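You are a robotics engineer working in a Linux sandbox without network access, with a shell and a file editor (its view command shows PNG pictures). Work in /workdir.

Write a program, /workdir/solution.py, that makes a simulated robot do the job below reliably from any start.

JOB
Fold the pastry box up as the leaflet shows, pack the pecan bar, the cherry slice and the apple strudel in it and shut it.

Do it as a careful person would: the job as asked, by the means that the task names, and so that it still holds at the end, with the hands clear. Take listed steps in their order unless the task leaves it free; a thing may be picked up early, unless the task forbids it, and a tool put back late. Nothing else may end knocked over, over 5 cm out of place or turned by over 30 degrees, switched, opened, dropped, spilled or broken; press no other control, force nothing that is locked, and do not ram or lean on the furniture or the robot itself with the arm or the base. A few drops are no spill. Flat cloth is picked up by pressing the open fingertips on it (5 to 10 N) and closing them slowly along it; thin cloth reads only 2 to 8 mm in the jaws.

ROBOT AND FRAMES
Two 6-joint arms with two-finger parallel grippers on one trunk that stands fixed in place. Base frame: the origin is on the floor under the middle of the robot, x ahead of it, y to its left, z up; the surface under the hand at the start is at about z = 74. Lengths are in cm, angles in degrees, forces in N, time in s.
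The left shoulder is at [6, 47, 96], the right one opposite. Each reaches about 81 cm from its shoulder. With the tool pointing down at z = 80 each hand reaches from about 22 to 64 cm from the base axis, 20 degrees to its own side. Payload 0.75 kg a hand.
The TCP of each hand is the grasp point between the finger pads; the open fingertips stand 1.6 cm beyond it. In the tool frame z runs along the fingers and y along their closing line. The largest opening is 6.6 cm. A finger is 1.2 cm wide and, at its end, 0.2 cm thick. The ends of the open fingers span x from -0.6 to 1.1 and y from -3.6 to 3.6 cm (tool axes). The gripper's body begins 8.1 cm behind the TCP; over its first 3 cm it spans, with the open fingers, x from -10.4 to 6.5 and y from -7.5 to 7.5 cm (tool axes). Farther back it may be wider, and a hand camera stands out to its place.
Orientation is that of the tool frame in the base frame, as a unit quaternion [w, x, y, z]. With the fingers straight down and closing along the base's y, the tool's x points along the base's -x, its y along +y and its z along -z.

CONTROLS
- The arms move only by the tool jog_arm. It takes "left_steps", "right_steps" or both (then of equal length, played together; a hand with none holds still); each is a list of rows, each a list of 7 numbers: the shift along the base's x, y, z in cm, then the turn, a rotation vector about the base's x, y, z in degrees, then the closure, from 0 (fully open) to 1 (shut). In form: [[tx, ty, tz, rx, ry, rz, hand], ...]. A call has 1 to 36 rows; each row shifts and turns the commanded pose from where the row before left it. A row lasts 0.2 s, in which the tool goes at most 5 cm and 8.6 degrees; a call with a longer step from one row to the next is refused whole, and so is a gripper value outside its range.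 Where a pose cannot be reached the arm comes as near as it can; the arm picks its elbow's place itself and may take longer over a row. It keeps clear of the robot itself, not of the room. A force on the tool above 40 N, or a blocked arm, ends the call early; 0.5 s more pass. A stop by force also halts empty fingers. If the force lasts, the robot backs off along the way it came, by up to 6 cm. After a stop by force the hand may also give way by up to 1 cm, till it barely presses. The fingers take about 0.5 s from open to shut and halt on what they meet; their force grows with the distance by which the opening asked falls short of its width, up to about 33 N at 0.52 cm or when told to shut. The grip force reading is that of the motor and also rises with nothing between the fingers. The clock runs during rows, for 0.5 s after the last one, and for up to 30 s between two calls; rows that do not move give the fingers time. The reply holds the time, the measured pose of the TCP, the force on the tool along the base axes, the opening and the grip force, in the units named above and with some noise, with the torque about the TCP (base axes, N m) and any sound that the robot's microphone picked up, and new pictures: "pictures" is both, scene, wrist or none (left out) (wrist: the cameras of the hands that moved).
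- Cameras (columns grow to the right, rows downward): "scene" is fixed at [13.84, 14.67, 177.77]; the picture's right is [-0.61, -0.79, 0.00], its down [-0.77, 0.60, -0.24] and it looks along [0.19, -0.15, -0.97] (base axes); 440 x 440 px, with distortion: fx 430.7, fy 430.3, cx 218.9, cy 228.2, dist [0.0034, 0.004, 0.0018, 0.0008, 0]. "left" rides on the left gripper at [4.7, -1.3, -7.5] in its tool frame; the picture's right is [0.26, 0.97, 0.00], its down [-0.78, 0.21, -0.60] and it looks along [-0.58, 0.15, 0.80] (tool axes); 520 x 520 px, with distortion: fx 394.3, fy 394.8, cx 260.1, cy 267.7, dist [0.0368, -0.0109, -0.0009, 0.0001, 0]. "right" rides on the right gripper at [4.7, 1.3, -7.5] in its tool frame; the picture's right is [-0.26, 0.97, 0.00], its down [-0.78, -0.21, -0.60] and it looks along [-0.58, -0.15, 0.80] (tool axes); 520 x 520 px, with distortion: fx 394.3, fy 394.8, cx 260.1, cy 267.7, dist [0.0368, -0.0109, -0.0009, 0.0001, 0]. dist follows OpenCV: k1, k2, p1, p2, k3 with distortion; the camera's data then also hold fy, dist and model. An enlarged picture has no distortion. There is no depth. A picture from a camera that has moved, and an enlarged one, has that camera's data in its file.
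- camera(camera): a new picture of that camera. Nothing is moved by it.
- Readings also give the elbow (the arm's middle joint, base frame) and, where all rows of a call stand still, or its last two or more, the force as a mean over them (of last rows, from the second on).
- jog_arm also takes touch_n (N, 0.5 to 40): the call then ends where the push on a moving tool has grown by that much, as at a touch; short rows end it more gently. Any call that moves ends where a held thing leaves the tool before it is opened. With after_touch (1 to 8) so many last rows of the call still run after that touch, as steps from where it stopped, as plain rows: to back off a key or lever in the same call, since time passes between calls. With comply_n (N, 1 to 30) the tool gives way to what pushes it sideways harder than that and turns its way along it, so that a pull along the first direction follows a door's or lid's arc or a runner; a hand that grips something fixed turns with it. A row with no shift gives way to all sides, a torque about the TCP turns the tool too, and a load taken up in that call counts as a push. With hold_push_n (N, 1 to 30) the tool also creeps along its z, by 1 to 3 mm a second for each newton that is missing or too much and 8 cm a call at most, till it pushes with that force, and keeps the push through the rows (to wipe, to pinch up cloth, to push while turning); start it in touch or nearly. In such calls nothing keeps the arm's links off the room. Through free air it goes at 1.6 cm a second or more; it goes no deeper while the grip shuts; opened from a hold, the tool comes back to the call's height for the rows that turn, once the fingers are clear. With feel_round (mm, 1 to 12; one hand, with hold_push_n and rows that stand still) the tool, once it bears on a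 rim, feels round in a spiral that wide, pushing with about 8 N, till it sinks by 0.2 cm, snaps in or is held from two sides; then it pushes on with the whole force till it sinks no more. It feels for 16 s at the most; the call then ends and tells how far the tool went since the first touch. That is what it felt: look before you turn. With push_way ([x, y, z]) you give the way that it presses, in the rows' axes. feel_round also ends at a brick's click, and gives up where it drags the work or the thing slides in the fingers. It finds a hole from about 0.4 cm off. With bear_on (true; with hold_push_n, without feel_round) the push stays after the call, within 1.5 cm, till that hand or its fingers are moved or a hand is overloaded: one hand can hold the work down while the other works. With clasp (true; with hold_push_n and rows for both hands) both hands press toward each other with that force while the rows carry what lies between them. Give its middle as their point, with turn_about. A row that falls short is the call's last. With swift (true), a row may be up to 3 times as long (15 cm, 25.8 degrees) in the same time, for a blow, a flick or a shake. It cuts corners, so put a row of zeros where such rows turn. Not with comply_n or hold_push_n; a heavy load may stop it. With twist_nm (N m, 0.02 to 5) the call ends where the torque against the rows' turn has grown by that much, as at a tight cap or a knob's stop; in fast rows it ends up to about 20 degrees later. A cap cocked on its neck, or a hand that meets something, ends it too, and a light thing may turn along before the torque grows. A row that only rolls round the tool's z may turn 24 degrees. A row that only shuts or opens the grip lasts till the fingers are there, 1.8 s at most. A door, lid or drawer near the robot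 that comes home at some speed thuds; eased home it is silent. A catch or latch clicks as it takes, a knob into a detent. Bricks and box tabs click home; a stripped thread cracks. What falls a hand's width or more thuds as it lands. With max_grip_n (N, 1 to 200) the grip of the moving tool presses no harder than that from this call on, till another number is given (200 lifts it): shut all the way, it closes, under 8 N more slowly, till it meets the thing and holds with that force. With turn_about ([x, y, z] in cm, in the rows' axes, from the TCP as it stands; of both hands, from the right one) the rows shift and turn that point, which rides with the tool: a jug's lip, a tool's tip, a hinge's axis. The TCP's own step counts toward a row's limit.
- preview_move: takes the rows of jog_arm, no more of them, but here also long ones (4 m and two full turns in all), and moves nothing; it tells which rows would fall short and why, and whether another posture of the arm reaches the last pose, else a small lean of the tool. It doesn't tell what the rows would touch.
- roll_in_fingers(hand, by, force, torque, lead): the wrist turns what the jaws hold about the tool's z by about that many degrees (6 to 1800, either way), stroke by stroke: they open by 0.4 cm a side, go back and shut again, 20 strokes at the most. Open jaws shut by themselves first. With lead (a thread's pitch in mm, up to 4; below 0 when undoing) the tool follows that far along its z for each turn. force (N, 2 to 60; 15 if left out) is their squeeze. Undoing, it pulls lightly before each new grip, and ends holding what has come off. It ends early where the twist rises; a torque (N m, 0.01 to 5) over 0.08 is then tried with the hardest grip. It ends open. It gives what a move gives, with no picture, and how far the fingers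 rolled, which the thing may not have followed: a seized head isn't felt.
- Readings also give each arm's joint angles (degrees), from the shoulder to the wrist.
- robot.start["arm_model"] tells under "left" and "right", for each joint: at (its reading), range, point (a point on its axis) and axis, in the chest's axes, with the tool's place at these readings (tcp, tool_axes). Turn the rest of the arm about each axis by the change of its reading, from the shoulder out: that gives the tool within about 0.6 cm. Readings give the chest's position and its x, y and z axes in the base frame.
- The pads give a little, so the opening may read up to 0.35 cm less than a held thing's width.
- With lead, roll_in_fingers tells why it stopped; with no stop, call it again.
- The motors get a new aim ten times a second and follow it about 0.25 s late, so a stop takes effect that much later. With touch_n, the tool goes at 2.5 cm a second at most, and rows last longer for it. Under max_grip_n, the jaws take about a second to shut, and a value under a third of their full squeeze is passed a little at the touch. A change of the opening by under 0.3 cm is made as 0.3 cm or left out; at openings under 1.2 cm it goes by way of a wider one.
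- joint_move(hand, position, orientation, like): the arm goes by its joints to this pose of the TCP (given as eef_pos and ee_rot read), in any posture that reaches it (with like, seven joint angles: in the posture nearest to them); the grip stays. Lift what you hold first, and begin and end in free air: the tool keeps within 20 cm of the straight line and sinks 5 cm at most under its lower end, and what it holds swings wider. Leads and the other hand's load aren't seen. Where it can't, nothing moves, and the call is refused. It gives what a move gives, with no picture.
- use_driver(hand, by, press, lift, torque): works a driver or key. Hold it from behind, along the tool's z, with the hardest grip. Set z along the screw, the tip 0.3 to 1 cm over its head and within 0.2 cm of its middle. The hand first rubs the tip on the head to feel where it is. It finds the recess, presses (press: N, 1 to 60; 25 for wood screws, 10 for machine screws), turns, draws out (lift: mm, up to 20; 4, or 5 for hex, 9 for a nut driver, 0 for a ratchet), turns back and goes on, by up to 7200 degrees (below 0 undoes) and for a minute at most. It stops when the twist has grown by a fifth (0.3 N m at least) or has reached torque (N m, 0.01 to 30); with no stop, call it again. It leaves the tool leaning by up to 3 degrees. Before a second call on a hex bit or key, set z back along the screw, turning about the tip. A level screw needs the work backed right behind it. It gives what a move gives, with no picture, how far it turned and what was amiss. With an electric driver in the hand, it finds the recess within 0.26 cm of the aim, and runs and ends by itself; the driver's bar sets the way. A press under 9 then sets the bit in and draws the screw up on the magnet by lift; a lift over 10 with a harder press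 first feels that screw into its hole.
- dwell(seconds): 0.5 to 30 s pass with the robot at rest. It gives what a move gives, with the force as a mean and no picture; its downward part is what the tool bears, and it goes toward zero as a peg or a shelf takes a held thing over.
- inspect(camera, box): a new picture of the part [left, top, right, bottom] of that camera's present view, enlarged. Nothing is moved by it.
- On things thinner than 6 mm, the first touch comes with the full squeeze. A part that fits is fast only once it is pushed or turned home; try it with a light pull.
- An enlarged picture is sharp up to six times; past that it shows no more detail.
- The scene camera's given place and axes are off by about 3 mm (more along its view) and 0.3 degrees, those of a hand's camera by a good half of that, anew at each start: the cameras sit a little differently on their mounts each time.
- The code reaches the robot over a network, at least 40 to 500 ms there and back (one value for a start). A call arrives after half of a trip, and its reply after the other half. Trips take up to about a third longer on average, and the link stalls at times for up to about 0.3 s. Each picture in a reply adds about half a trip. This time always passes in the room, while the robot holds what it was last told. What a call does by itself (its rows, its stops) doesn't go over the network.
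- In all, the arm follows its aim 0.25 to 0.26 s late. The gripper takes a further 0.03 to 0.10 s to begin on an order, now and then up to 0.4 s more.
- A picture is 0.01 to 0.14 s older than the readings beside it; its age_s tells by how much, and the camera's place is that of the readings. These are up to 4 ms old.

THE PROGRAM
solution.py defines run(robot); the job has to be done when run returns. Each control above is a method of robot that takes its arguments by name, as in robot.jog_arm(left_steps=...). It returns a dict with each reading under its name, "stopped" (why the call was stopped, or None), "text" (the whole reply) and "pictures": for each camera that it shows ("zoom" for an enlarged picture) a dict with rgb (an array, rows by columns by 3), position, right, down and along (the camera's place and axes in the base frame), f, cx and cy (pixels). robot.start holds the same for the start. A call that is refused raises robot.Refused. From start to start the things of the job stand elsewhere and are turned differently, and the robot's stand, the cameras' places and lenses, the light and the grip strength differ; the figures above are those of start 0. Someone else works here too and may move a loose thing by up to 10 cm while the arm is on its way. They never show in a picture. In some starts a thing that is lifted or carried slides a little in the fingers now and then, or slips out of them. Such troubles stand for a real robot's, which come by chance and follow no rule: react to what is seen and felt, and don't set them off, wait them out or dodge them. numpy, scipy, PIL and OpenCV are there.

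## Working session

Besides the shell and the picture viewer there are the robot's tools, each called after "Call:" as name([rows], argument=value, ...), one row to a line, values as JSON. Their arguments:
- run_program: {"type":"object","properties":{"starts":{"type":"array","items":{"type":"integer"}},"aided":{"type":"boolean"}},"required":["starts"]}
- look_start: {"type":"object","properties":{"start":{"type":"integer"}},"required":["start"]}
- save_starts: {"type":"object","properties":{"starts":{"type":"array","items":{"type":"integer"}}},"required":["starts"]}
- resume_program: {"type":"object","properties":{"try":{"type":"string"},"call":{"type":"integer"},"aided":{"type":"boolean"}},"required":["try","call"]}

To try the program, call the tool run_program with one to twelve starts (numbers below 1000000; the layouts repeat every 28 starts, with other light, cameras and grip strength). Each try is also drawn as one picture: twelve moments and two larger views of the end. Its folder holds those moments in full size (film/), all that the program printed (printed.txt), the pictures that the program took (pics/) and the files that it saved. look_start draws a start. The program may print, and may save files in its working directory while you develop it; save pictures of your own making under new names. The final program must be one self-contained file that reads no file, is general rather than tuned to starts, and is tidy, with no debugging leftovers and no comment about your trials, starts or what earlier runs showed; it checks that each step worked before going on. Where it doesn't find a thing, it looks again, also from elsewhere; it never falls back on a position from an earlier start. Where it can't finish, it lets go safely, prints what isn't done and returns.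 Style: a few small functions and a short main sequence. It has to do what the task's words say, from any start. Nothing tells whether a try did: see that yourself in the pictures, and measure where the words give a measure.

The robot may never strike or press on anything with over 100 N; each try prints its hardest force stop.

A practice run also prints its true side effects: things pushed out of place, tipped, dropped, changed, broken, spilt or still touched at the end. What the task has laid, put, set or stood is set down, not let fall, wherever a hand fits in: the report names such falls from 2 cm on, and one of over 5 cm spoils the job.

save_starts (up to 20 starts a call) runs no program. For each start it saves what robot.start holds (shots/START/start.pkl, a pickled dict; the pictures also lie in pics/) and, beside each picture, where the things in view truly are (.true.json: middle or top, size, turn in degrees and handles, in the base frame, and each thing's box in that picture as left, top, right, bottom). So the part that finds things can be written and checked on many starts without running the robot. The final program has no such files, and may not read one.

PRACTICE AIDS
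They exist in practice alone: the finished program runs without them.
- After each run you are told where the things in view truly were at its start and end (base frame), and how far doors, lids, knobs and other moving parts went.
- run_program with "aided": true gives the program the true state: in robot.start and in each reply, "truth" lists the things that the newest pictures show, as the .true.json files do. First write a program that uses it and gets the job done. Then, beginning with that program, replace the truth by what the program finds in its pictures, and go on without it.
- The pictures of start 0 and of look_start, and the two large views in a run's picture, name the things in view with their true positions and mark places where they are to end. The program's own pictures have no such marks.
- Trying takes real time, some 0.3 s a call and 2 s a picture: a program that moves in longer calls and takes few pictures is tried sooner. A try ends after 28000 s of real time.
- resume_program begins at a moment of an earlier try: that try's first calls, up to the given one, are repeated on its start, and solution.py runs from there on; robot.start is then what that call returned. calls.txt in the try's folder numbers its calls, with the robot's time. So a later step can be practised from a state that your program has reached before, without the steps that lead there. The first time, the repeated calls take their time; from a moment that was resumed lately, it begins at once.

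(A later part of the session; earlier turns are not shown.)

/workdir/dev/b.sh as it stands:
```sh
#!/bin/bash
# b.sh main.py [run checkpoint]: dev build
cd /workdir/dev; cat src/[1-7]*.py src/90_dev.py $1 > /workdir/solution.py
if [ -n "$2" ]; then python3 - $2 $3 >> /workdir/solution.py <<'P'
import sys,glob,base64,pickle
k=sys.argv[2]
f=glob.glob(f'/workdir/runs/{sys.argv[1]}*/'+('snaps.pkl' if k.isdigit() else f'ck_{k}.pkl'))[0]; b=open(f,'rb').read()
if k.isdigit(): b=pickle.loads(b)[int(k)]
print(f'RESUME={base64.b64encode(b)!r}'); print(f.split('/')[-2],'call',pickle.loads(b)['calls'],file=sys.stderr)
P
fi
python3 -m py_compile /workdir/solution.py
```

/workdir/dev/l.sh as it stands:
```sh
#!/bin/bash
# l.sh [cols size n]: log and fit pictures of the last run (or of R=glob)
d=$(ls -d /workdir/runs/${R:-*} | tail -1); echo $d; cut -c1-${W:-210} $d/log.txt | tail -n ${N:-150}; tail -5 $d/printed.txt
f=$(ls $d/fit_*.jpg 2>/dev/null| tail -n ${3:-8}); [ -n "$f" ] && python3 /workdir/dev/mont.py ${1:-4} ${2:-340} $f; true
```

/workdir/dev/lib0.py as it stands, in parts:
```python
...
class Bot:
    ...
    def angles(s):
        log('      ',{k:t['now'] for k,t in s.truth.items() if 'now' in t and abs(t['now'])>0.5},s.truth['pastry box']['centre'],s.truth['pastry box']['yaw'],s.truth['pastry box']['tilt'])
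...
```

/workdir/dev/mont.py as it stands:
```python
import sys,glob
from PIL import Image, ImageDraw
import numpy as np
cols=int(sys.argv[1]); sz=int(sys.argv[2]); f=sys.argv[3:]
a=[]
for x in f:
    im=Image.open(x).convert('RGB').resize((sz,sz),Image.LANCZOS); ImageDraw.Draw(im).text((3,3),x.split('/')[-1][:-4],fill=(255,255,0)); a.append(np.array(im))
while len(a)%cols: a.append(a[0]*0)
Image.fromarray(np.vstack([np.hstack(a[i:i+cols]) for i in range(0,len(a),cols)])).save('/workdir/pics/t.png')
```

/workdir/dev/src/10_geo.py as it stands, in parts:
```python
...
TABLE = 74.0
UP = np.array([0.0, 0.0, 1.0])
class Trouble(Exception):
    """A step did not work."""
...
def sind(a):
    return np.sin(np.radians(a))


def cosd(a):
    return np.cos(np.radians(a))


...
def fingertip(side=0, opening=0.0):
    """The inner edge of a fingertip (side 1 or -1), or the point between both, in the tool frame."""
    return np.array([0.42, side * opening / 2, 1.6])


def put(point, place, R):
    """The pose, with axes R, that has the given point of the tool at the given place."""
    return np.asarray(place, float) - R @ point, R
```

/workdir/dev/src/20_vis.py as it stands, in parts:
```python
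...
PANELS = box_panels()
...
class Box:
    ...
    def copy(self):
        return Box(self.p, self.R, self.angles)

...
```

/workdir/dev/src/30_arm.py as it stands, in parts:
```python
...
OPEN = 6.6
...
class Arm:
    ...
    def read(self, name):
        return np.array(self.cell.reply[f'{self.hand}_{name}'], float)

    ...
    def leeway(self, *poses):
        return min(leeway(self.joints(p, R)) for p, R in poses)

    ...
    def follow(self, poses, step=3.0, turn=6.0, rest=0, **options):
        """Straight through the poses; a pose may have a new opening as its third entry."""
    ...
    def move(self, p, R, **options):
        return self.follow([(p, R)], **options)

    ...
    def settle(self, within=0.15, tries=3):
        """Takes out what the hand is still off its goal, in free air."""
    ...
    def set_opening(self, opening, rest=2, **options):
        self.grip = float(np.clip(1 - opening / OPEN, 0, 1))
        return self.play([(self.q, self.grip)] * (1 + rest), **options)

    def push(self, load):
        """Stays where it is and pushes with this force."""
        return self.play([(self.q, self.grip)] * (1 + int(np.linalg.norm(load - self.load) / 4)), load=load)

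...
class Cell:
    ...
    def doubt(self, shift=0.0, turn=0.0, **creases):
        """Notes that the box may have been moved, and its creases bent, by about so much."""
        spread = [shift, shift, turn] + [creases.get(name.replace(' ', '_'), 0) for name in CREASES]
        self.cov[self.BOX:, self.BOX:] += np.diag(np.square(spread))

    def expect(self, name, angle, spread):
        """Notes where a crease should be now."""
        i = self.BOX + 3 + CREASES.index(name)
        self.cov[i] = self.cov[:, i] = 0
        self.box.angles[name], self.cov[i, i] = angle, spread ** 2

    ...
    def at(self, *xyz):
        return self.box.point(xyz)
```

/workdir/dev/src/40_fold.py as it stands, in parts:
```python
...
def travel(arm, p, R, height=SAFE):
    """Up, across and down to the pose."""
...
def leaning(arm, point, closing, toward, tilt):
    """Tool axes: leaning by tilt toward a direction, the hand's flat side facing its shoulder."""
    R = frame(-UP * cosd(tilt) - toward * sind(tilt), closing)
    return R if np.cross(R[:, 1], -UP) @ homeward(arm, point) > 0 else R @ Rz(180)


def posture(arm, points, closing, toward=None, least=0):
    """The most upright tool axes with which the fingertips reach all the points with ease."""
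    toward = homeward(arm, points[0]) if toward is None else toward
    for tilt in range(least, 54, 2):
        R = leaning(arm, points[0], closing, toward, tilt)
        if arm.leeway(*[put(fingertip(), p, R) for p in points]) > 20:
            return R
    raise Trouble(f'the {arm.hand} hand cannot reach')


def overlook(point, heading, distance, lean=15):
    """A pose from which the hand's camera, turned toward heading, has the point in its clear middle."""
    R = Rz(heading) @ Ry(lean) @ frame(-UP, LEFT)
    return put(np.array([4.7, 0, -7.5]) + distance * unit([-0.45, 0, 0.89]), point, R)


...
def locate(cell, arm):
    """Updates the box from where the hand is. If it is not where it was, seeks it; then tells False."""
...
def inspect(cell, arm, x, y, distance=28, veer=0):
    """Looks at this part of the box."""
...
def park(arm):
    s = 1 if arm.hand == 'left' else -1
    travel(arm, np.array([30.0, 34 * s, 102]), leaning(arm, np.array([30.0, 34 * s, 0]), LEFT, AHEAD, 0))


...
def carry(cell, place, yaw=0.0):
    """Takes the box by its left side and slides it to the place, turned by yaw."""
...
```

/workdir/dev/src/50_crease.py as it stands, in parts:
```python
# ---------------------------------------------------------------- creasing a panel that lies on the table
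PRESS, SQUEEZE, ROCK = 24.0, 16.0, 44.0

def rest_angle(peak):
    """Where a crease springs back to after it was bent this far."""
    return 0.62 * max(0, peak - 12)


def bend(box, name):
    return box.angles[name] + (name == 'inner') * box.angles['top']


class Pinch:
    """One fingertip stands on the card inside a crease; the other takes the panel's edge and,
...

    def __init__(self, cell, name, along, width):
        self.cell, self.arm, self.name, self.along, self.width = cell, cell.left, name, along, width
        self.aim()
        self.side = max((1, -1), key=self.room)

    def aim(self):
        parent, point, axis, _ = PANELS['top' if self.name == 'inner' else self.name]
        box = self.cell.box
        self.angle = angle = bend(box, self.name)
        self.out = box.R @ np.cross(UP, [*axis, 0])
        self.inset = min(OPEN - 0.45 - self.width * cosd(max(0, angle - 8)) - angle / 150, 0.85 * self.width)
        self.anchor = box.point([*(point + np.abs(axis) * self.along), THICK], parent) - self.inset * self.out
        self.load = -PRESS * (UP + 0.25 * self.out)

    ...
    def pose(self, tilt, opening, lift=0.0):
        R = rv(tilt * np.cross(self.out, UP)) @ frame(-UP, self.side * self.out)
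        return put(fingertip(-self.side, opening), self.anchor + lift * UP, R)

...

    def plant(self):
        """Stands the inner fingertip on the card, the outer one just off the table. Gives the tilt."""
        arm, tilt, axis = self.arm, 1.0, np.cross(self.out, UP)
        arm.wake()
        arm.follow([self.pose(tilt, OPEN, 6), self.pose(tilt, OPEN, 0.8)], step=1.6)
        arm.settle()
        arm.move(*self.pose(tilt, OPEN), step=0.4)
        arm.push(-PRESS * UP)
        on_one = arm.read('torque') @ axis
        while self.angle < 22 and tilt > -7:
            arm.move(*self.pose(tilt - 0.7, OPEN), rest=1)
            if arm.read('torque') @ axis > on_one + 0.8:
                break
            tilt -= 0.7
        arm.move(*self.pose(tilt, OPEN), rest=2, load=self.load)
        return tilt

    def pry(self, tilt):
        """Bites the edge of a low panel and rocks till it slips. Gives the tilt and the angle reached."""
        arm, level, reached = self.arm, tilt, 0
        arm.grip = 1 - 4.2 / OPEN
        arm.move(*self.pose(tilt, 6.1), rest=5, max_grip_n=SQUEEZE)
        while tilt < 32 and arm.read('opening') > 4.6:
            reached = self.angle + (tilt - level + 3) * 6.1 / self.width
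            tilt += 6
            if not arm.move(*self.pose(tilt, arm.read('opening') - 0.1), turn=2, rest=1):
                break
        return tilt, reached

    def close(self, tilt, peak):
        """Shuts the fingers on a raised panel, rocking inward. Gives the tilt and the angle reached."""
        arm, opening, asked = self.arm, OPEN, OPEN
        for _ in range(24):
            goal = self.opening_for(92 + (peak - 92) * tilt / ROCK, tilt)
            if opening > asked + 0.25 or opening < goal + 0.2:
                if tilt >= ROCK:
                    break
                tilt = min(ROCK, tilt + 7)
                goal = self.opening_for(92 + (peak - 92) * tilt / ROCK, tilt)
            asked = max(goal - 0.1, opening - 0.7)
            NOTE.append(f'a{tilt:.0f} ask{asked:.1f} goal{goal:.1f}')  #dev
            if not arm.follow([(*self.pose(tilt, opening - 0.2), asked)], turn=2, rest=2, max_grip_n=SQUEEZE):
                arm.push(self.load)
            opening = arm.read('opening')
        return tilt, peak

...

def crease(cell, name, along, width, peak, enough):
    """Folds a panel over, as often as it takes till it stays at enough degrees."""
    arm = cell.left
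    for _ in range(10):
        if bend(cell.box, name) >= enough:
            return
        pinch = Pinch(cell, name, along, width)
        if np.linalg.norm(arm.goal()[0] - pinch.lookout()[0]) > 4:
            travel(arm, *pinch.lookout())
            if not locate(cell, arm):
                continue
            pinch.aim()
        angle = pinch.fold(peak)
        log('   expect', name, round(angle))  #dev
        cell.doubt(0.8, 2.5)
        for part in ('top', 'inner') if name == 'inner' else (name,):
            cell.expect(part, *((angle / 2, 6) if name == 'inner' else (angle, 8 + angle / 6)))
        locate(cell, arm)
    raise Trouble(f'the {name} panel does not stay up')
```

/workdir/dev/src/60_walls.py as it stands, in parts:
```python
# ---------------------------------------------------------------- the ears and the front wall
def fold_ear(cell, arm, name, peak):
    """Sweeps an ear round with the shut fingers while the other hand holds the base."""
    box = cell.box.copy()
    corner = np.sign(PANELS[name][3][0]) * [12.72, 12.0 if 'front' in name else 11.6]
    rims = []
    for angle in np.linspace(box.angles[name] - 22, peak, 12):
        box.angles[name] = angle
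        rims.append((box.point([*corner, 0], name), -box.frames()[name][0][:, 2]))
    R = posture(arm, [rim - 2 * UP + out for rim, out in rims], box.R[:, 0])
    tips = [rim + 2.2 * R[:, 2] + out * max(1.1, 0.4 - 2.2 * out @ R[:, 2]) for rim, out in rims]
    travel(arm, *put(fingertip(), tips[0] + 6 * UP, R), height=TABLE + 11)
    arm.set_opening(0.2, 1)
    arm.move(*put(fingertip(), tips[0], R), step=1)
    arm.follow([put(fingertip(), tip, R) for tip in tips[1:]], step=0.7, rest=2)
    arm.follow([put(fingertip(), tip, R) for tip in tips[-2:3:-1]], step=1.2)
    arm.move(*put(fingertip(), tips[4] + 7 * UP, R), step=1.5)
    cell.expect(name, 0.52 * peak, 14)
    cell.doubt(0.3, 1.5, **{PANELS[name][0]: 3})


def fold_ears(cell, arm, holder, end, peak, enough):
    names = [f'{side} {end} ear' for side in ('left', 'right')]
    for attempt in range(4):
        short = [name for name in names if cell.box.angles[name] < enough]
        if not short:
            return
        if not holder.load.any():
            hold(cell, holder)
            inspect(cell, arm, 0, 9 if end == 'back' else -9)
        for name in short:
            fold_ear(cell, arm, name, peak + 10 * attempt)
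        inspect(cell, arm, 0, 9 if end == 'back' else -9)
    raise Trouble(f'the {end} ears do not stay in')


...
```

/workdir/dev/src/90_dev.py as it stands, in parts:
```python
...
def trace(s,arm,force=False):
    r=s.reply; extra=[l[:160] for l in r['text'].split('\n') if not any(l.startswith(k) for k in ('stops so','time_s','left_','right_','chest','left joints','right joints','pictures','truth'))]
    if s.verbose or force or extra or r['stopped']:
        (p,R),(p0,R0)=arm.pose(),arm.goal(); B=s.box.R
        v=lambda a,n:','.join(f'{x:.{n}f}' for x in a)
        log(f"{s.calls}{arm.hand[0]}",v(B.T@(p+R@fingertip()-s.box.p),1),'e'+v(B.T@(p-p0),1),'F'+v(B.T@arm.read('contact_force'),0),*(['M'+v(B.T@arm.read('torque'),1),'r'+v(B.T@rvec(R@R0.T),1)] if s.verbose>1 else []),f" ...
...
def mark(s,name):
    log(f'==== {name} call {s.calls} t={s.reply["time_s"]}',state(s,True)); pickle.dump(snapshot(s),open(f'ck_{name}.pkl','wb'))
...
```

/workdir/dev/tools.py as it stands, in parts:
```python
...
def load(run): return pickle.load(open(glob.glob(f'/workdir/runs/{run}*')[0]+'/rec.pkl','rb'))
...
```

```bash
cd /workdir/dev; python3 - <<'E'
p='src/50_crease.py'; s=open(p).read()
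s=s.replace("PRESS, SQUEEZE, ROCK = 24.0, 16.0, 44.0","PRESS, BITE, SQUEEZE, ROCK = 24.0, 16.0, 11.0, 44.0")
s=s.replace("""    def plant(self):""","""    def rock(self, tilt, opening, asked, squeeze=SQUEEZE, rest=2):
        \"\"\"Turns about the planted fingertip, keeping up its push, and gives the new opening.\"\"\"
        short = PRESS - self.arm.read('contact_force')[2]
        self.load[2] = np.clip(self.load[2] - 0.6 * short, -PRESS - 9, -PRESS + 9)
        if not self.arm.follow([(*self.pose(tilt, opening), asked)], turn=2, rest=rest, load=self.load.copy(),
                               max_grip_n=squeeze):
            self.arm.push(self.load.copy())
        return self.arm.read('opening')

    def plant(self):""")
s=s.replace("rest=2, load=self.load)","rest=2, load=self.load.copy())")
a=s.index("        arm, level, reached = self.arm, tilt, 0"); b=s.index("    def close(")
s=s[:a]+"""        level, reached, squeeze = tilt, 0, BITE if self.angle < 3.5 else SQUEEZE
        opening = self.rock(tilt, 6.1, 4.0, squeeze, rest=5)
        while tilt < ROCK - 5 and opening > 4.4:
            reached = self.angle + (tilt - level + 3) * 6.1 / self.width
            tilt += 6
            opening = self.rock(tilt, opening - 0.1, 4.0, squeeze, rest=1)
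        return tilt, reached

"""+s[b:]
s=s.replace("arm, opening, asked = self.arm, OPEN, OPEN","opening = asked = OPEN")
s=s.replace("""            if not arm.follow([(*self.pose(tilt, opening - 0.2), asked)], turn=2, rest=2, max_grip_n=SQUEEZE):
                arm.push(self.load)
            opening = arm.read('opening')
""","""            opening = self.rock(tilt, opening - 0.2, asked)
""")
open(p,'w').write(s)
E
cat > m1.py <<'E'
def main(cell):
    L,Rr=cell.left,cell.right
    cell.verbose=0; L.guessed=Rr.guessed=True; L.trim*=0
    crease(cell,'right',3,4.5,134,70); cell.mark('right')
    crease(cell,'inner',0,5.0,100,12); cell.mark('inner')
    park(L)
    inspect(cell,Rr,0,-5,34); inspect(cell,Rr,0,-8,24,30); cell.mark('calibrated')
    cell.verbose=1
    fold_ears(cell,L,Rr,'back',150,66); cell.mark('back ears')
E
./b.sh m1.py 034 carried
```

```text
034_start15 call 92
```

Call:
resume_program(try="034_start15", call=92, aided=true)

```text
start 15: the program ran to its end; ended at 298 s after 76 calls; force stops 0; side effects: bake box front is still touched; picture: runs/043_start15/film.png
truly, at the start (base frame, cm): pastry box middle [40.1, 19.1, 74.1], turned 15.0 degrees; pecan bar middle [47.5, -34.0, 75.6], turned 115.0 degrees; pastry box inside top [40.1, 19.3, 74.3], turned 15.0 degrees; cherry slice middle [44.4, -27.3, 75.5], turned 115.0 degrees; apple strudel middle [41.2, -20.6, 75.8], turned 113.0 degrees; pastry box front wall middle [42.9, 8.3, 74.1], turned to -0.0 degrees (shut 90.0, open 0.0); pastry box left side middle [29.8, 16.4, 74.1], turned to 0.0 degrees (shut 90.0, open 0.0); pastry box wall top middle [43.6, 5.8, 74.1], turned to -0.0 degrees (shut 90.0, open 0.0); pastry box left front ear middle [32.7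, 5.4, 74.1], turned to -0.0 degrees (shut 90.0, open 0.0); pastry box inner wall middle [44.2, 3.3, 74.1], turned to -0.0 degrees (shut 90.0, open 0.0); pastry box right side middle [50.4, 21.8, 74.1], turned to 0.0 degrees (shut 90.0, open 0.0); pastry box back wall middle [37.3, 29.9, 74.1], turned to -0.0 degrees (shut 90.0, open 0.0); pastry box right front ear middle [53.3, 10.7, 74.1], turned to -0.0 degrees (shut 90.0, open 0.0); pastry box left back ear middle [27.0, 27.2, 74.1], turned to 0.0 degrees (shut 90.0, open 0.0); pastry box right back ear middle [47.6, 32.5, 74.1], turned to 0.0 degrees (shut 90.0, open 0.0); pastry box lid middle [34.6, 40.2, 74.1], turned to 0.0 degrees (shut 90.0, open 0.0)
truly, at the end (base frame, cm): pastry box middle [38.2, 11.6, 74.2], turned -2.0 degrees; pecan bar middle [47.5, -34.0, 75.6], turned 115.0 degrees; cherry slice middle [44.4, -27.3, 75.5], turned 115.0 degrees; apple strudel middle [41.2, -20.6, 75.8], turned 113.0 degrees; pastry box inner wall middle [37.7, -4.7, 74.2], turned to -0.0 degrees (shut 90.0, open 0.0); pastry box wall top middle [37.8, -2.1, 74.1], turned to 0.0 degrees (shut 90.0, open 0.0); pastry box front wall middle [37.9, 0.5, 74.1], turned to -0.0 degrees (shut 90.0, open 0.0); pastry box left front ear middle [28.8, 0.5, 76.3], turned to -1.1 degrees (shut 90.0, open 0.0); pastry box right front ear middle [46.9, -0.1, 76.3], turned to -1.3 degrees (shut 90.0, open 0.0); pastry box left side middle [29.2, 11.9, 76.3], turned to 74.6 degrees (shut 90.0, open 0.0); pastry box right side middle [47.1, 11.4, 76.4], turned to 76.0 degrees (shut 90.0, open 0.0); baking tray middle [44.4, -27.3, 74.5], turned 115.0 degrees; pastry box back wall middle [38.5, 22.8, 74.2], turned to -0.0 degrees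 (shut 90.0, open 0.0); pastry box left back ear middle [29.5, 23.0, 76.3], turned to -1.2 degrees (shut 90.0, open 0.0); pastry box right back ear middle [47.5, 22.5, 76.3], turned to -1.4 degrees (shut 90.0, open 0.0); pastry box lid middle [38.9, 33.4, 74.1], turned to 0.0 degrees (shut 90.0, open 0.0)
truly, parts that move: pastry box front wall turns from 90 (shut) to 0 (open) degrees: -0 at the start, -0 to 0.2 on the way, -0 at the end; pastry box left side turns from 90 (shut) to 0 (open) degrees: 0 at the start, 0 to 75 on the way, 74.6 at the end; pastry box wall top turns from 90 (shut) to 0 (open) degrees: -0 at the start, -0 to -0 on the way, 0 at the end; pastry box left front ear turns from 90 (shut) to 0 (open) degrees: -0 at the start, -1.1 to -0 on the way, -1.1 at the end; pastry box inner wall turns from 90 (shut) to 0 (open) degrees: -0 at the start, -0 to -0 on the way, -0 at the end; pastry box right side turns from 90 (shut) to 0 (open) degrees: 0 at the start, 0 to 134.7 on the way, 76 at the end; pastry box back wall turns from 90 (shut) to 0 (open) degrees: -0 at the start, -0.1 to 0.1 on the way, -0 at the end; pastry box right front ear turns from 90 (shut) to 0 (open) degrees: -0 at the start, -1.6 to 0.1 on the way, -1.3 at the end
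```

```bash
cd /workdir/dev; ./l.sh 4 340 8
```

```text
/workdir/runs/043_start15
 96   look7 q=0.79 131 [129, 131, 131, 131] step [-0.  -0.1 -0.1  0.1 -0.1  0. ] err [1.2 0.6 1. ] 
   expect right 15
117   look8 q=0.79 131 [130, 131, 131, 131] step [ 0.   0.  -0.  -0.4 -0.  -0. ] err [1.2 0.5 1. ] right=13±2(14)
   expect right 33
138   look9 q=0.78 174 [173, 174, 173, 173] step [ 0.1  0.   0.4  0.1 -0.1  0. ] err [1.2 0.5 1.4] right=31±3(34)
   expect right 76
160   look10 q=0.58 120 [119, 119, 116, 120] step [ 0.   0.  -0.   0.2 -0.  -0. ] err [1.3 0.5 1.4] 
==== right call 160 t=282.5 left=74.6 right=76.0 @38.2,11.6,-2
163   look11 q=0.75 92 [92, 92, 92, 92] step [ 0.1  0.1  0.1 -0.1  0.   0. ] err [1.3 0.5 1.3] 
^^^
  File "solution.py", line 1086, in main
    crease(cell,'inner',0,5.0,100,12); cell.mark('inner')
    ~~~~~~^^^^^^^^^^^^^^^^^^^^^^^^^^^
  File "solution.py", line 938, in crease
    angle = pinch.fold(peak)
  File "solution.py", line 915, in fold
    arm, tilt = self.arm, self.plant()
                          ~~~~~~~~~~^^
  File "solution.py", line 882, in plant
    arm.move(*self.pose(tilt - 0.7, OPEN), rest=1)
    ~~~~~~~~^^^^^^^^^^^^^^^^^^^^^^^^^^^^^^^^^^^^^^
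  File "solution.py", line 532, in move
    return self.follow([(p, R)], **options)
           ~~~~~~~~~~~^^^^^^^^^^^^^^^^^^^^^
  File "solution.py", line 513, in follow
    return self.play(path + path[-1:] * rest, **options)
           ~~~~~~~~~^^^^^^^^^^^^^^^^^^^^^^^^^^^^^^^^^^^^
  File "solution.py", line 518, in play
    raise Trouble(f'the {self.hand} hand cannot reach')
<run_path>.Trouble: the left hand cannot reach

==== end call 168 t 297.5 left=74.6 right=76.0 @38.2,11.6,-2
```

```bash
cd /workdir/dev; python3 - <<'E'
p='src/50_crease.py'; s=open(p).read()
s=s.replace("def __init__(self, cell, name, along, width):","def __init__(self, cell, arm, name, along, width):")
s=s.replace("= cell, cell.left, name, along, width","= cell, arm, name, along, width")
s=s.replace("def crease(cell, name, along","def crease(cell, arm, name, along").replace("    arm = cell.left\n    for _ in range(10)","    for _ in range(10)").replace("Pinch(cell, name,","Pinch(cell, arm, name,")
open(p,'w').write(s)
E
cat > m1.py <<'E'
def main(cell):
    L,Rr=cell.left,cell.right
    cell.verbose=0
    park(L)
    inspect(cell,Rr,0,-5,34); inspect(cell,Rr,0,-8,24,30); cell.mark('calibrated')
    crease(cell,Rr,'inner',0,5.0,100,12); cell.mark('inner')
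    cell.verbose=1
    fold_ears(cell,L,Rr,'back',150,66); cell.mark('back ears')
E
./b.sh m1.py 043 right
```

```text
043_start15 call 160
```

Call:
resume_program(try="043_start15", call=160, aided=true)

```text
start 15: the program ran to its end; ended at 294 s after 6 calls; force stops 0; side effects: none; picture: runs/044_start15/film.png
truly, at the start (base frame, cm): pastry box middle [40.1, 19.1, 74.1], turned 15.0 degrees; pecan bar middle [47.5, -34.0, 75.6], turned 115.0 degrees; pastry box inside top [40.1, 19.3, 74.3], turned 15.0 degrees; cherry slice middle [44.4, -27.3, 75.5], turned 115.0 degrees; apple strudel middle [41.2, -20.6, 75.8], turned 113.0 degrees; pastry box front wall middle [42.9, 8.3, 74.1], turned to -0.0 degrees (shut 90.0, open 0.0); pastry box left side middle [29.8, 16.4, 74.1], turned to 0.0 degrees (shut 90.0, open 0.0); pastry box wall top middle [43.6, 5.8, 74.1], turned to -0.0 degrees (shut 90.0, open 0.0); pastry box left front ear middle [32.7, 5.4, 74.1], turned to -0.0 degrees (shut 90.0, open 0.0); pastry box inner wall middle [44.2, 3.3, 74.1], turned to -0.0 degrees (shut 90.0, open 0.0); pastry box right side middle [50.4, 21.8, 74.1], turned to 0.0 degrees (shut 90.0, open 0.0); pastry box back wall middle [37.3, 29.9, 74.1], turned to -0.0 degrees (shut 90.0, open 0.0); pastry box right front ear middle [53.3, 10.7, 74.1], turned to -0.0 degrees (shut 90.0, open 0.0); pastry box left back ear middle [27.0, 27.2, 74.1], turned to 0.0 degrees (shut 90.0, open 0.0); pastry box right back ear middle [47.6, 32.5, 74.1], turned to 0.0 degrees (shut 90.0, open 0.0); pastry box lid middle [34.6, 40.2, 74.1], turned to 0.0 degrees (shut 90.0, open 0.0)
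truly, at the end (base frame, cm): pastry box middle [38.2, 11.6, 74.2], turned -2.0 degrees; pecan bar middle [47.5, -34.0, 75.6], turned 115.0 degrees; pastry box inside top [38.2, 11.8, 74.3], turned -2.0 degrees; cherry slice middle [44.4, -27.3, 75.5], turned 115.0 degrees; apple strudel middle [41.2, -20.6, 75.8], turned 113.0 degrees; pastry box wall top middle [37.8, -2.1, 74.2], turned to -0.0 degrees (shut 90.0, open 0.0); pastry box front wall middle [37.9, 0.4, 74.2], turned to 0.1 degrees (shut 90.0, open 0.0); pastry box inner wall middle [37.7, -4.7, 74.2], turned to -0.0 degrees (shut 90.0, open 0.0); pastry box right front ear middle [46.9, -0.1, 76.3], turned to -1.3 degrees (shut 90.0, open 0.0); pastry box left front ear middle [28.8, 0.5, 76.3], turned to -1.1 degrees (shut 90.0, open 0.0); pastry box right side middle [47.1, 11.3, 76.4], turned to 76.0 degrees (shut 90.0, open 0.0); pastry box left side middle [29.2, 11.9, 76.3], turned to 74.6 degrees (shut 90.0, open 0.0); pastry box left back ear middle [29.5, 23.0, 76.3], turned to -1.2 degrees (shut 90.0, open 0.0); pastry box left lid wing middle [29.2, 34.0, 74.2], turned to 0.0 degrees (shut 90.0, open 0.0); pastry box lid middle [38.9, 33.4, 74.1], turned to 0.0 degrees (shut 90.0, open 0.0); pastry box back wall middle [38.5, 22.8, 74.1], turned to -0.0 degrees (shut 90.0, open 0.0)
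truly, parts that move: pastry box front wall turns from 90 (shut) to 0 (open) degrees: -0 at the start, -0 to 0.2 on the way, 0.1 at the end; pastry box left side turns from 90 (shut) to 0 (open) degrees: 0 at the start, 0 to 75 on the way, 74.6 at the end; pastry box wall top turns from 90 (shut) to 0 (open) degrees: -0 at the start, -0 to -0 on the way, -0 at the end; pastry box left front ear turns from 90 (shut) to 0 (open) degrees: -0 at the start, -1.1 to -0 on the way, -1.1 at the end; pastry box inner wall turns from 90 (shut) to 0 (open) degrees: -0 at the start, -0 to -0 on the way, -0 at the end; pastry box right side turns from 90 (shut) to 0 (open) degrees: 0 at the start, 0 to 134.7 on the way, 76 at the end; pastry box back wall turns from 90 (shut) to 0 (open) degrees: -0 at the start, -0.1 to 0.1 on the way, -0 at the end; pastry box right front ear turns from 90 (shut) to 0 (open) degrees: -0 at the start, -1.6 to 0.1 on the way, -1.3 at the end
```

```bash
cd /workdir/dev; ./l.sh 4 340 8
```

```text
/workdir/runs/044_start15
164   look11 q=0.66 233 [3, 233, 233, 232] step [-3.  -4.7 -1.7 -0.8 -0.  -0.5] err [0.5 0.4 0.5] 
166   look12 q=0.67 295 [295, 295, 295, 295] step [-0.  -0.8  0.3 -0.2  0.1  0.1] err [0.4 0.4 0.8] 
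==== calibrated call 166 t=293.8 left=74.6 right=76.0 @38.2,11.6,-2
Traceback (most recent call last):
  File "solution.py", line 1077, in run
    try: main(cell)
         ~~~~^^^^^^
  File "solution.py", line 1086, in main
    crease(cell,Rr,'inner',0,5.0,100,12); cell.mark('inner')
    ~~~~~~^^^^^^^^^^^^^^^^^^^^^^^^^^^^^^
  File "solution.py", line 933, in crease
    travel(arm, *pinch.lookout())
    ~~~~~~^^^^^^^^^^^^^^^^^^^^^^^
  File "solution.py", line 672, in travel
    arm.swing(np.array([*p[:2], max(p[2], height)]), R)
    ~~~~~~~~~^^^^^^^^^^^^^^^^^^^^^^^^^^^^^^^^^^^^^^^^^^
  File "solution.py", line 545, in swing
    return self.play(path)
           ~~~~~~~~~^^^^^^
  File "solution.py", line 518, in play
    raise Trouble(f'the {self.hand} hand cannot reach')
<run_path>.Trouble: the right hand cannot reach

==== end call 166 t 293.8 left=74.6 right=76.0 @38.2,11.6,-2
```

```bash
cd /workdir/dev; cat > m1.py <<'E'
def main(cell):
    L,Rr=cell.left,cell.right
    cell.verbose=0
    park(Rr); inspect(cell,L,0,0)
    carry(cell,np.array([38,16.5,TABLE])); inspect(cell,L,0,-5); cell.mark('carried2')
    crease(cell,L,'inner',0,5.0,100,12); cell.mark('inner')
    carry(cell,np.array([37.5,12,TABLE])); inspect(cell,L,0,0); cell.mark('carried3')
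    cell.verbose=1
    fold_ears(cell,L,Rr,'back',150,66); cell.mark('back ears')
E
./b.sh m1.py 044 calibrated
```

```text
044_start15 call 166
```

Call:
resume_program(try="044_start15", call=166, aided=true)

```text
start 15: the program ran to its end; ended at 426 s after 77 calls; force stops 0; side effects: none; picture: runs/045_start15/film.png
truly, at the start (base frame, cm): pastry box middle [40.1, 19.1, 74.1], turned 15.0 degrees; pecan bar middle [47.5, -34.0, 75.6], turned 115.0 degrees; pastry box inside top [40.1, 19.3, 74.3], turned 15.0 degrees; cherry slice middle [44.4, -27.3, 75.5], turned 115.0 degrees; apple strudel middle [41.2, -20.6, 75.8], turned 113.0 degrees; pastry box front wall middle [42.9, 8.3, 74.1], turned to -0.0 degrees (shut 90.0, open 0.0); pastry box left side middle [29.8, 16.4, 74.1], turned to 0.0 degrees (shut 90.0, open 0.0); pastry box wall top middle [43.6, 5.8, 74.1], turned to -0.0 degrees (shut 90.0, open 0.0); pastry box left front ear middle [32.7, 5.4, 74.1], turned to -0.0 degrees (shut 90.0, open 0.0); pastry box inner wall middle [44.2, 3.3, 74.1], turned to -0.0 degrees (shut 90.0, open 0.0); pastry box right side middle [50.4, 21.8, 74.1], turned to 0.0 degrees (shut 90.0, open 0.0); pastry box back wall middle [37.3, 29.9, 74.1], turned to -0.0 degrees (shut 90.0, open 0.0); pastry box right front ear middle [53.3, 10.7, 74.1], turned to -0.0 degrees (shut 90.0, open 0.0); pastry box left back ear middle [27.0, 27.2, 74.1], turned to 0.0 degrees (shut 90.0, open 0.0); pastry box right back ear middle [47.6, 32.5, 74.1], turned to 0.0 degrees (shut 90.0, open 0.0); pastry box lid middle [34.6, 40.2, 74.1], turned to 0.0 degrees (shut 90.0, open 0.0)
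truly, at the end (base frame, cm): pastry box middle [37.1, 11.5, 74.2], turned 0.0 degrees; pecan bar middle [47.5, -34.0, 75.6], turned 115.0 degrees; pastry box inside top [37.1, 11.7, 74.3], turned 0.0 degrees; cherry slice middle [44.4, -27.3, 75.5], turned 115.0 degrees; apple strudel middle [41.2, -20.6, 75.8], turned 113.0 degrees; pastry box left side middle [28.1, 11.5, 76.3], turned to 75.0 degrees (shut 90.0, open 0.0); pastry box left back ear middle [28.0, 22.6, 76.3], turned to -1.1 degrees (shut 90.0, open 0.0); pastry box right side middle [46.0, 11.5, 76.3], turned to 75.8 degrees (shut 90.0, open 0.0); pastry box back wall middle [37.1, 22.7, 74.2], turned to -0.1 degrees (shut 90.0, open 0.0); pastry box right back ear middle [46.1, 22.6, 76.3], turned to -1.3 degrees (shut 90.0, open 0.0); pastry box left front ear middle [28.0, 0.1, 76.3], turned to -1.1 degrees (shut 90.0, open 0.0); pastry box front wall middle [37.1, 0.3, 74.2], turned to 0.1 degrees (shut 90.0, open 0.0); pastry box right front ear middle [46.1, 0.1, 76.3], turned to -1.2 degrees (shut 90.0, open 0.0); pastry box wall top middle [37.1, -2.3, 74.2], turned to 0.3 degrees (shut 90.0, open 0.0); pastry box inner wall middle [37.1, -4.6, 75.1], turned to 25.8 degrees (shut 90.0, open 0.0); pastry box lid middle [37.1, 33.3, 74.1], turned to 0.1 degrees (shut 90.0, open 0.0)
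truly, parts that move: pastry box front wall turns from 90 (shut) to 0 (open) degrees: -0 at the start, -0.1 to 0.1 on the way, 0.1 at the end; pastry box left side turns from 90 (shut) to 0 (open) degrees: 0 at the start, 0 to 89 on the way, 75 at the end; pastry box wall top turns from 90 (shut) to 0 (open) degrees: -0 at the start, -0 to 14.1 on the way, 0.3 at the end; pastry box left front ear turns from 90 (shut) to 0 (open) degrees: -0 at the start, -1.1 to -0 on the way, -1.1 at the end; pastry box inner wall turns from 90 (shut) to 0 (open) degrees: -0 at the start, -0 to 58.4 on the way, 25.8 at the end; pastry box right side turns from 90 (shut) to 0 (open) degrees: 0 at the start, 0 to 76 on the way, 75.8 at the end; pastry box back wall turns from 90 (shut) to 0 (open) degrees: -0 at the start, -0.4 to 0.3 on the way, -0.1 at the end; pastry box right front ear turns from 90 (shut) to 0 (open) degrees: -0 at the start, -1.3 to -0 on the way, -1.2 at the end
```

```bash
cd /workdir/dev; ./l.sh 4 340 8
```

```text
/workdir/runs/045_start15
169   look13 q=0.66 190 [190, 189, 189, 189] step [ 0.1  0.   0.1 -0.1  0.1  0.1] err [0.4 0.4 0.9] 
181   look14 q=0.68 206 [180, 204, 206, 204] step [ 0.1 -0.  -1.1 -0.3 -0.2  0.1] err [ 0.4  0.4 -0.1] 
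==== carried2 call 181 t=324.3 left=75.0 right=75.9 @37.4,15.9,-1
184   look15 q=0.69 124 [123, 123, 123, 124] step [ 0.  -0.   0.2  0.   0.  -0. ] err [0.4 0.4 0.1] 
   expect inner 13
206   look16 q=0.71 122 [76, 122, 122, 121] step [ 0.  -0.  -0.  -0.1  0.6 -0. ] err [0.3 0.4 1.1] top=2±4(0) inner=3±5(6)
   expect inner 25
231   look17 q=0.72 128 [128, 128, 127, 128] step [ 0.1 -0.  -0.4  0.  -0.1 -0.1] err [0.3 0.4 0.7] top=8±4(0) inner=14±5(26)
==== inner call 231 t=401.2 inner=25.8 left=74.8 right=75.8 @37.4,17.0,-2
243   look18 q=0.66 193 [193, 193, 193, 193] step [ 0.   0.   0.6 -0.1 -0.1  0. ] err [0.4 0.4 0.6] top=8±4(0) inner=14±4(26)
==== carried3 call 243 t=425.3 inner=25.8 left=75.0 right=75.8 @37.1,11.5,0
Traceback (most recent call last):
  File "solution.py", line 1077, in run
    try: main(cell)
         ~~~~^^^^^^
  File "solution.py", line 1089, in main
    fold_ears(cell,L,Rr,'back',150,66); cell.mark('back ears')
    ~~~~~~~~~^^^^^^^^^^^^^^^^^^^^^^^^^
  File "solution.py", line 974, in fold_ears
    hold(cell, holder)
    ~~~~^^^^^^^^^^^^^^
  File "solution.py", line 803, in hold
    press_on(arm, point, posture(arm, [point], cell.box.R[:, 0], toward, 28), 14)
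                         ~~~~~~~^^^^^^^^^^^^^^^^^^^^^^^^^^^^^^^^^^^^^^^^^^^^
  File "solution.py", line 694, in posture
    raise Trouble(f'the {arm.hand} hand cannot reach')
<run_path>.Trouble: the right hand cannot reach

==== end call 243 t 425.3 inner=25.8 left=75.0 right=75.8 @37.1,11.5,0
```

```bash
cd /workdir/dev; python3 - <<'E'
p='src/40_fold.py'; s=open(p).read()
a=s.index("    for tilt in range(least, 54, 2):"); b=s.index("def overlook")
s=s[:a]+"""    choices = [leaning(arm, points[0], closing, toward, tilt) for tilt in range(least, 50, 2)]
    return easiest(arm, choices, lambda R: [put(fingertip(), p, R) for p in points])


"""+s[b:]
s=s.replace("def posture(",'''def easiest(arm, choices, poses, ease=16):
    """The first choice whose poses are reached with ease, or else the one that comes nearest to that."""
    rooms = [min(ease, arm.leeway(*[pose[:2] for pose in poses(choice)])) for choice in choices]
    if max(rooms) < 1:
        raise Trouble(f'the {arm.hand} hand cannot reach')
    return choices[int(np.argmax(rooms))]


def posture(''')
open(p,'w').write(s)
p='src/50_crease.py'; s=open(p).read()
a=s.index("        for part in ('top'"); b=s.index("        locate(cell, arm)\n    raise")
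s=s[:a]+"        cell.expect(name, angle, 8 + angle / 6)\n"+s[b:]
s=s.replace('''def bend(box, name):
    return box.angles[name] + (name == 'inner') * box.angles['top']


''','').replace("bend(box, self.name)","box.angles[self.name]").replace("bend(cell.box, name)","cell.box.angles[name]")
open(p,'w').write(s)
E
cat > m1.py <<'E'
def main(cell):
    L,Rr=cell.left,cell.right
    cell.expect('top',0,1); cell.expect('inner',25,4)
    cell.verbose=1
    fold_ears(cell,L,Rr,'back',150,66); cell.mark('back ears')
E
./b.sh m1.py 045 carried3
```

```text
045_start15 call 243
```

Call:
resume_program(try="045_start15", call=243, aided=true)

```text
start 15: the program ran to its end; ended at 504 s after 35 calls; force stops 0; side effects: bake box is still touched; picture: runs/046_start15/film.png
truly, at the start (base frame, cm): pastry box middle [40.1, 19.1, 74.1], turned 15.0 degrees; pecan bar middle [47.5, -34.0, 75.6], turned 115.0 degrees; pastry box inside top [40.1, 19.3, 74.3], turned 15.0 degrees; cherry slice middle [44.4, -27.3, 75.5], turned 115.0 degrees; apple strudel middle [41.2, -20.6, 75.8], turned 113.0 degrees; pastry box front wall middle [42.9, 8.3, 74.1], turned to -0.0 degrees (shut 90.0, open 0.0); pastry box left side middle [29.8, 16.4, 74.1], turned to 0.0 degrees (shut 90.0, open 0.0); pastry box wall top middle [43.6, 5.8, 74.1], turned to -0.0 degrees (shut 90.0, open 0.0); pastry box left front ear middle [32.7, 5.4, 74.1], turned to -0.0 degrees (shut 90.0, open 0.0); pastry box inner wall middle [44.2, 3.3, 74.1], turned to -0.0 degrees (shut 90.0, open 0.0); pastry box right side middle [50.4, 21.8, 74.1], turned to 0.0 degrees (shut 90.0, open 0.0); pastry box back wall middle [37.3, 29.9, 74.1], turned to -0.0 degrees (shut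 90.0, open 0.0); pastry box right front ear middle [53.3, 10.7, 74.1], turned to -0.0 degrees (shut 90.0, open 0.0); pastry box left back ear middle [27.0, 27.2, 74.1], turned to 0.0 degrees (shut 90.0, open 0.0); pastry box right back ear middle [47.6, 32.5, 74.1], turned to 0.0 degrees (shut 90.0, open 0.0); pastry box lid middle [34.6, 40.2, 74.1], turned to 0.0 degrees (shut 90.0, open 0.0)
truly, at the end (base frame, cm): pastry box middle [37.1, 11.7, 74.1], turned 1.0 degrees; pecan bar middle [47.5, -34.0, 75.6], turned 115.0 degrees; pastry box inside top [37.1, 11.9, 74.3], turned 1.0 degrees; cherry slice middle [44.4, -27.3, 75.5], turned 115.0 degrees; apple strudel middle [41.2, -20.6, 75.8], turned 113.0 degrees; pastry box front wall middle [37.3, 0.5, 74.2], turned to 0.9 degrees (shut 90.0, open 0.0); pastry box wall top middle [37.3, -2.1, 74.2], turned to 0.3 degrees (shut 90.0, open 0.0); pastry box inner wall middle [37.3, -4.4, 75.2], turned to 25.8 degrees (shut 90.0, open 0.0); pastry box right front ear middle [46.3, 0.4, 76.3], turned to -1.4 degrees (shut 90.0, open 0.0); pastry box left front ear middle [28.2, 0.2, 76.3], turned to -1.1 degrees (shut 90.0, open 0.0); pastry box right side middle [46.1, 11.8, 76.4], turned to 76.1 degrees (shut 90.0, open 0.0); pastry box left side middle [28.1, 11.6, 76.3], turned to 74.8 degrees (shut 90.0, open 0.0); pastry box back wall middle [37.0, 22.9, 74.1], turned to 0.0 degrees (shut 90.0, open 0.0); pastry box right back ear middle [45.9, 22.9, 76.3], turned to 1.7 degrees (shut 90.0, open 0.0); pastry box left back ear middle [28.1, 22.7, 76.3], turned to 1.4 degrees (shut 90.0, open 0.0); pastry box lid middle [36.9, 33.5, 74.1], turned to -0.0 degrees (shut 90.0, open 0.0)
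truly, parts that move: pastry box front wall turns from 90 (shut) to 0 (open) degrees: -0 at the start, -0.1 to 1.1 on the way, 0.9 at the end; pastry box left side turns from 90 (shut) to 0 (open) degrees: 0 at the start, 0 to 112.6 on the way, 74.8 at the end; pastry box wall top turns from 90 (shut) to 0 (open) degrees: -0 at the start, -0 to 14.1 on the way, 0.3 at the end; pastry box left front ear turns from 90 (shut) to 0 (open) degrees: -0 at the start, -1.2 to -0 on the way, -1.1 at the end; pastry box inner wall turns from 90 (shut) to 0 (open) degrees: -0 at the start, -0 to 58.4 on the way, 25.8 at the end; pastry box right side turns from 90 (shut) to 0 (open) degrees: 0 at the start, 0 to 119.3 on the way, 76.1 at the end; pastry box back wall turns from 90 (shut) to 0 (open) degrees: -0 at the start, -0.4 to 0.3 on the way, 0 at the end; pastry box right front ear turns from 90 (shut) to 0 (open) degrees: -0 at the start, -1.4 to -0 on the way, -1.4 at the end
```

```bash
cd /workdir/dev; ./l.sh 4 340 8
```

```text
/workdir/runs/046_start15
244r 2.7,-7.6,13.4 e2.6,-1.6,1.0 F-5,-19,6 w6.59/0  inner=25.8 left=75.0 right=75.8 @37.1,11.5,0 
245r 1.0,-6.5,8.8 e1.0,-0.5,0.5 F2,-0,4 w6.59/0   
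246r 0.8,-6.6,8.4 e0.8,-0.6,0.1 F-2,-7,2 w0.13/0   
247r 0.0,-5.9,1.8 e0.0,0.1,0.5 F0,0,3 w0.13/0   
248r -0.2,-6.0,1.0 e-0.2,0.0,-0.3 F-4,-6,2 w0.13/0   
249r -0.1,-6.1,1.0 e-0.1,-0.1,-0.3 F1,2,-5 w0.13/0   
250r -0.0,-6.0,1.2 e-0.0,-0.0,-0.1 F1,3,-5 w0.13/0   
251r 0.2,-5.9,0.7 e0.2,0.1,0.4 F-6,-9,5 w0.13/0   
252r 0.3,-5.8,0.6 e0.3,0.2,0.3 F-3,-6,18 w0.13/0   
253l -2.9,11.6,19.5 e0.1,0.0,-0.0 F9,-7,-0 w6.59/0   
254   look19 q=0.55 167 [167, 167, 166, 165] step [ 0.1 -0.  -0.   0.1  0.1  0. ] err [0.4 0.4 0.6] inner=25±4(26)
255l -11.8,10.9,9.6 e-0.1,0.0,0.2 F5,-6,-2 w6.59/0   
256l -11.8,11.0,7.7 e-0.1,0.1,0.2 F0,-0,3 w6.59/0   
257l -12.0,11.1,7.4 e-0.2,0.2,-0.1 F1,0,1 w0.19/0   
258l -11.9,10.9,1.6 e-0.2,0.0,0.1 F1,-2,3 w0.19/0   
259l -7.2,6.8,2.9 e-0.2,0.1,0.1 F-6,7,2 w0.16/0  left=112.6 
260l -8.5,11.5,2.7 e0.0,-0.2,0.3 F5,-5,-3 w0.19/0  left=90.1 LBE=3.3 @37.6,11.6,-2 
261l -8.6,11.7,9.5 e-0.1,-0.0,0.1 F0,-1,-6 w0.19/0  left=74.9 
262l 11.7,10.9,9.7 e0.0,-0.0,0.3 F-9,4,-0 w0.19/0   
263l 11.8,10.9,7.9 e0.1,0.0,0.4 F1,0,2 w0.19/0   
264l 11.8,10.9,7.9 e0.1,0.0,0.3 F0,0,3 w0.19/0   
265l 11.9,10.9,2.0 e0.2,0.0,0.4 F1,-0,4 w0.19/0   
266l 7.8,7.3,3.2 e0.8,0.7,0.4 F-4,6,3 w0.16/0  right=119.3 
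267l 8.6,11.5,2.8 e0.1,-0.2,0.4 F-6,4,3 w0.19/0  right=100.8 RBE=6.7 @37.1,11.7,1 
268l 8.6,11.7,9.3 e0.1,-0.0,-0.1 F1,-0,-6 w0.19/0  right=76.1 
269l 8.6,11.7,12.4 e0.1,0.0,-0.0 F1,-1,-6 w0.19/0   
270l -2.9,11.6,19.5 e0.1,0.0,-0.1 F6,-4,-2 w0.19/0   
271l -3.0,11.6,19.6 e0.0,0.1,0.0 F7,-7,-1 w6.59/0   
   look FAILED 0.43 [134, 135, 135, 134]
273l -4.1,7.3,27.3 e0.0,0.0,0.0 F-7,8,-4 w6.59/0   
   look FAILED 0.43 [14, -3, 29, 23]
275l -0.8,8.7,27.3 e0.2,-0.2,0.1 F2,-2,3 w6.59/0   
   look FAILED 0.44 [34, 158, 157, 157]
277l -5.8,4.1,27.3 e0.1,-0.1,-0.0 F1,-1,4 w6.59/0   
   look FAILED 0.44 [25, 156, 164, 156]
Traceback (most recent call last):
  File "solution.py", line 1077, in run
    try: main(cell)
         ~~~~^^^^^^
  File "solution.py", line 1085, in main
    fold_ears(cell,L,Rr,'back',150,66); cell.mark('back ears')
    ~~~~~~~~~^^^^^^^^^^^^^^^^^^^^^^^^^
  File "solution.py", line 978, in fold_ears
    inspect(cell, arm, 0, 9 if end == 'back' else -9)
    ~~~~~~~^^^^^^^^^^^^^^^^^^^^^^^^^^^^^^^^^^^^^^^^^^
  File "solution.py", line 743, in inspect
    if locate(cell, arm):
       ~~~~~~^^^^^^^^^^^
  File "solution.py", line 736, in locate
    raise Trouble('the box was lost from sight')
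<run_path>.Trouble: the box was lost from sight

==== end call 278 t 503.0 inner=25.8 left=74.8 right=76.1 @37.1,11.7,1
```

```bash
cd /workdir/dev; python3 - <<'E'
p='src/60_walls.py'; s=open(p).read()
a=s.index("def fold_ear("); b=s.index("def fold_ears(")
s=s[:a]+'''def fold_ear(cell, arm, name, peak):
    """Sweeps an ear round by its foot, with the hand open astride it."""
    sx, sy = np.sign(PANELS[name][3][0])
    out, end = sx * cell.box.R[:, 0], sy * cell.box.R[:, 1]
    hinge, start = cell.at(8.5 * sx, 8.6 * sy, 1.0), cell.box.angles[name]
    tips = [hinge + 3.7 * (end * cosd(a) - out * sind(a)) + (0.15 + 0.5 * sind(a)) * (out * cosd(a) + end * sind(a))
            for a in np.linspace(max(0, start - 25), peak, 12)]
    tips.insert(0, tips[0] + 2 * out * (start < 25))
    R = posture(arm, [tip - 2 * out for tip in tips], out, end, 26)
    finger = fingertip(np.sign(R[:, 1] @ out), 4.2)
    poses = [put(finger, tip, R) for tip in tips]
    travel(arm, poses[0][0] + 6 * UP, R, height=TABLE + 11)
    arm.set_opening(4.2, 0)
    arm.move(poses[0][0] + UP, R, step=1.5)
    arm.settle(0.25)
    arm.follow(poses, step=0.8, rest=2)
    cell.trace(arm, True)  #dev
    arm.follow(poses[-2:4:-1], step=1.2)
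    arm.move(poses[5][0] + 7 * UP, R, step=1.5)
    cell.expect(name, rest_angle(peak - 20), 14)
    cell.doubt(0.3, 1.5, **{PANELS[name][0]: 2})


'''+s[b:]
open(p,'w').write(s)
p='src/40_fold.py'; s=open(p).read()
s=s.replace("toward, 28), 14)","toward, 28), 22)")
open(p,'w').write(s)
E
cat > m1.py <<'E'
def main(cell):
    L,Rr=cell.left,cell.right
    cell.verbose=1
    Rr.push(-22*UP)
    fold_ears(cell,L,Rr,'back',160,66); cell.mark('back ears')
E
./b.sh m1.py 046 255; python3 - <<'E'
E
sed -n 252,256p ../runs/046*/calls.txt; ./b.sh m1.py 046 253
```

```text
252 444.7 s jog_arm
253 446.1 s jog_arm
254 446.3 s camera
255 450.2 s jog_arm
256 451.2 s jog_arm046_start15 call 255
046_start15 call 253
```

Call:
resume_program(try="046_start15", call=253, aided=true)

```text
start 15: the program ran to its end; ended at 496 s after 21 calls; force stops 0; side effects: bake box is still touched; picture: runs/047_start15/film.png
truly, at the start (base frame, cm): pastry box middle [40.1, 19.1, 74.1], turned 15.0 degrees; pecan bar middle [47.5, -34.0, 75.6], turned 115.0 degrees; pastry box inside top [40.1, 19.3, 74.3], turned 15.0 degrees; cherry slice middle [44.4, -27.3, 75.5], turned 115.0 degrees; apple strudel middle [41.2, -20.6, 75.8], turned 113.0 degrees; pastry box front wall middle [42.9, 8.3, 74.1], turned to -0.0 degrees (shut 90.0, open 0.0); pastry box left side middle [29.8, 16.4, 74.1], turned to 0.0 degrees (shut 90.0, open 0.0); pastry box wall top middle [43.6, 5.8, 74.1], turned to -0.0 degrees (shut 90.0, open 0.0); pastry box left front ear middle [32.7, 5.4, 74.1], turned to -0.0 degrees (shut 90.0, open 0.0); pastry box inner wall middle [44.2, 3.3, 74.1], turned to -0.0 degrees (shut 90.0, open 0.0); pastry box right side middle [50.4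, 21.8, 74.1], turned to 0.0 degrees (shut 90.0, open 0.0); pastry box back wall middle [37.3, 29.9, 74.1], turned to -0.0 degrees (shut 90.0, open 0.0); pastry box right front ear middle [53.3, 10.7, 74.1], turned to -0.0 degrees (shut 90.0, open 0.0); pastry box left back ear middle [27.0, 27.2, 74.1], turned to 0.0 degrees (shut 90.0, open 0.0); pastry box right back ear middle [47.6, 32.5, 74.1], turned to 0.0 degrees (shut 90.0, open 0.0); pastry box lid middle [34.6, 40.2, 74.1], turned to 0.0 degrees (shut 90.0, open 0.0)
truly, at the end (base frame, cm): pastry box middle [37.1, 11.7, 74.1], turned 0.0 degrees; pecan bar middle [47.5, -34.0, 75.6], turned 115.0 degrees; pastry box inside top [37.1, 11.8, 74.3], turned 0.0 degrees; cherry slice middle [44.4, -27.3, 75.5], turned 115.0 degrees; apple strudel middle [41.2, -20.6, 75.8], turned 113.0 degrees; pastry box front wall middle [37.2, 0.5, 74.2], turned to 0.1 degrees (shut 90.0, open 0.0); pastry box wall top middle [37.2, -2.1, 74.2], turned to 0.3 degrees (shut 90.0, open 0.0); pastry box inner wall middle [37.2, -4.4, 75.1], turned to 25.8 degrees (shut 90.0, open 0.0); pastry box right front ear middle [46.5, 0.2, 76.2], turned to -1.2 degrees (shut 90.0, open 0.0); pastry box left front ear middle [27.6, 0.2, 76.1], turned to -1.0 degrees (shut 90.0, open 0.0); pastry box right side middle [46.5, 11.7, 76.2], turned to 66.3 degrees (shut 90.0, open 0.0); pastry box left side middle [27.6, 11.6, 76.1], turned to 60.5 degrees (shut 90.0, open 0.0); pastry box right back ear middle [44.1, 20.6, 77.2], turned to 81.8 degrees (shut 90.0, open 0.0); pastry box left back ear middle [29.8, 20.6, 77.3], turned to 82.3 degrees (shut 90.0, open 0.0); pastry box back wall middle [37.1, 22.8, 74.1], turned to 0.0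 degrees (shut 90.0, open 0.0); pastry box lid middle [37.1, 33.5, 74.1], turned to -0.0 degrees (shut 90.0, open 0.0)
truly, parts that move: pastry box front wall turns from 90 (shut) to 0 (open) degrees: -0 at the start, -0 to 0.1 on the way, 0.1 at the end; pastry box left side turns from 90 (shut) to 0 (open) degrees: 0 at the start, 0 to 75 on the way, 60.5 at the end; pastry box wall top turns from 90 (shut) to 0 (open) degrees: -0 at the start, -0 to 0.3 on the way, 0.3 at the end; pastry box left front ear turns from 90 (shut) to 0 (open) degrees: -0 at the start, -1.1 to -0 on the way, -1 at the end; pastry box inner wall turns from 90 (shut) to 0 (open) degrees: -0 at the start, -0 to 25.8 on the way, 25.8 at the end; pastry box right side turns from 90 (shut) to 0 (open) degrees: 0 at the start, 0 to 75.8 on the way, 66.3 at the end; pastry box back wall turns from 90 (shut) to 0 (open) degrees: -0 at the start, -0.1 to -0 on the way, 0 at the end; pastry box right front ear turns from 90 (shut) to 0 (open) degrees: -0 at the start, -1.2 to -0 on the way, -1.2 at the end
```

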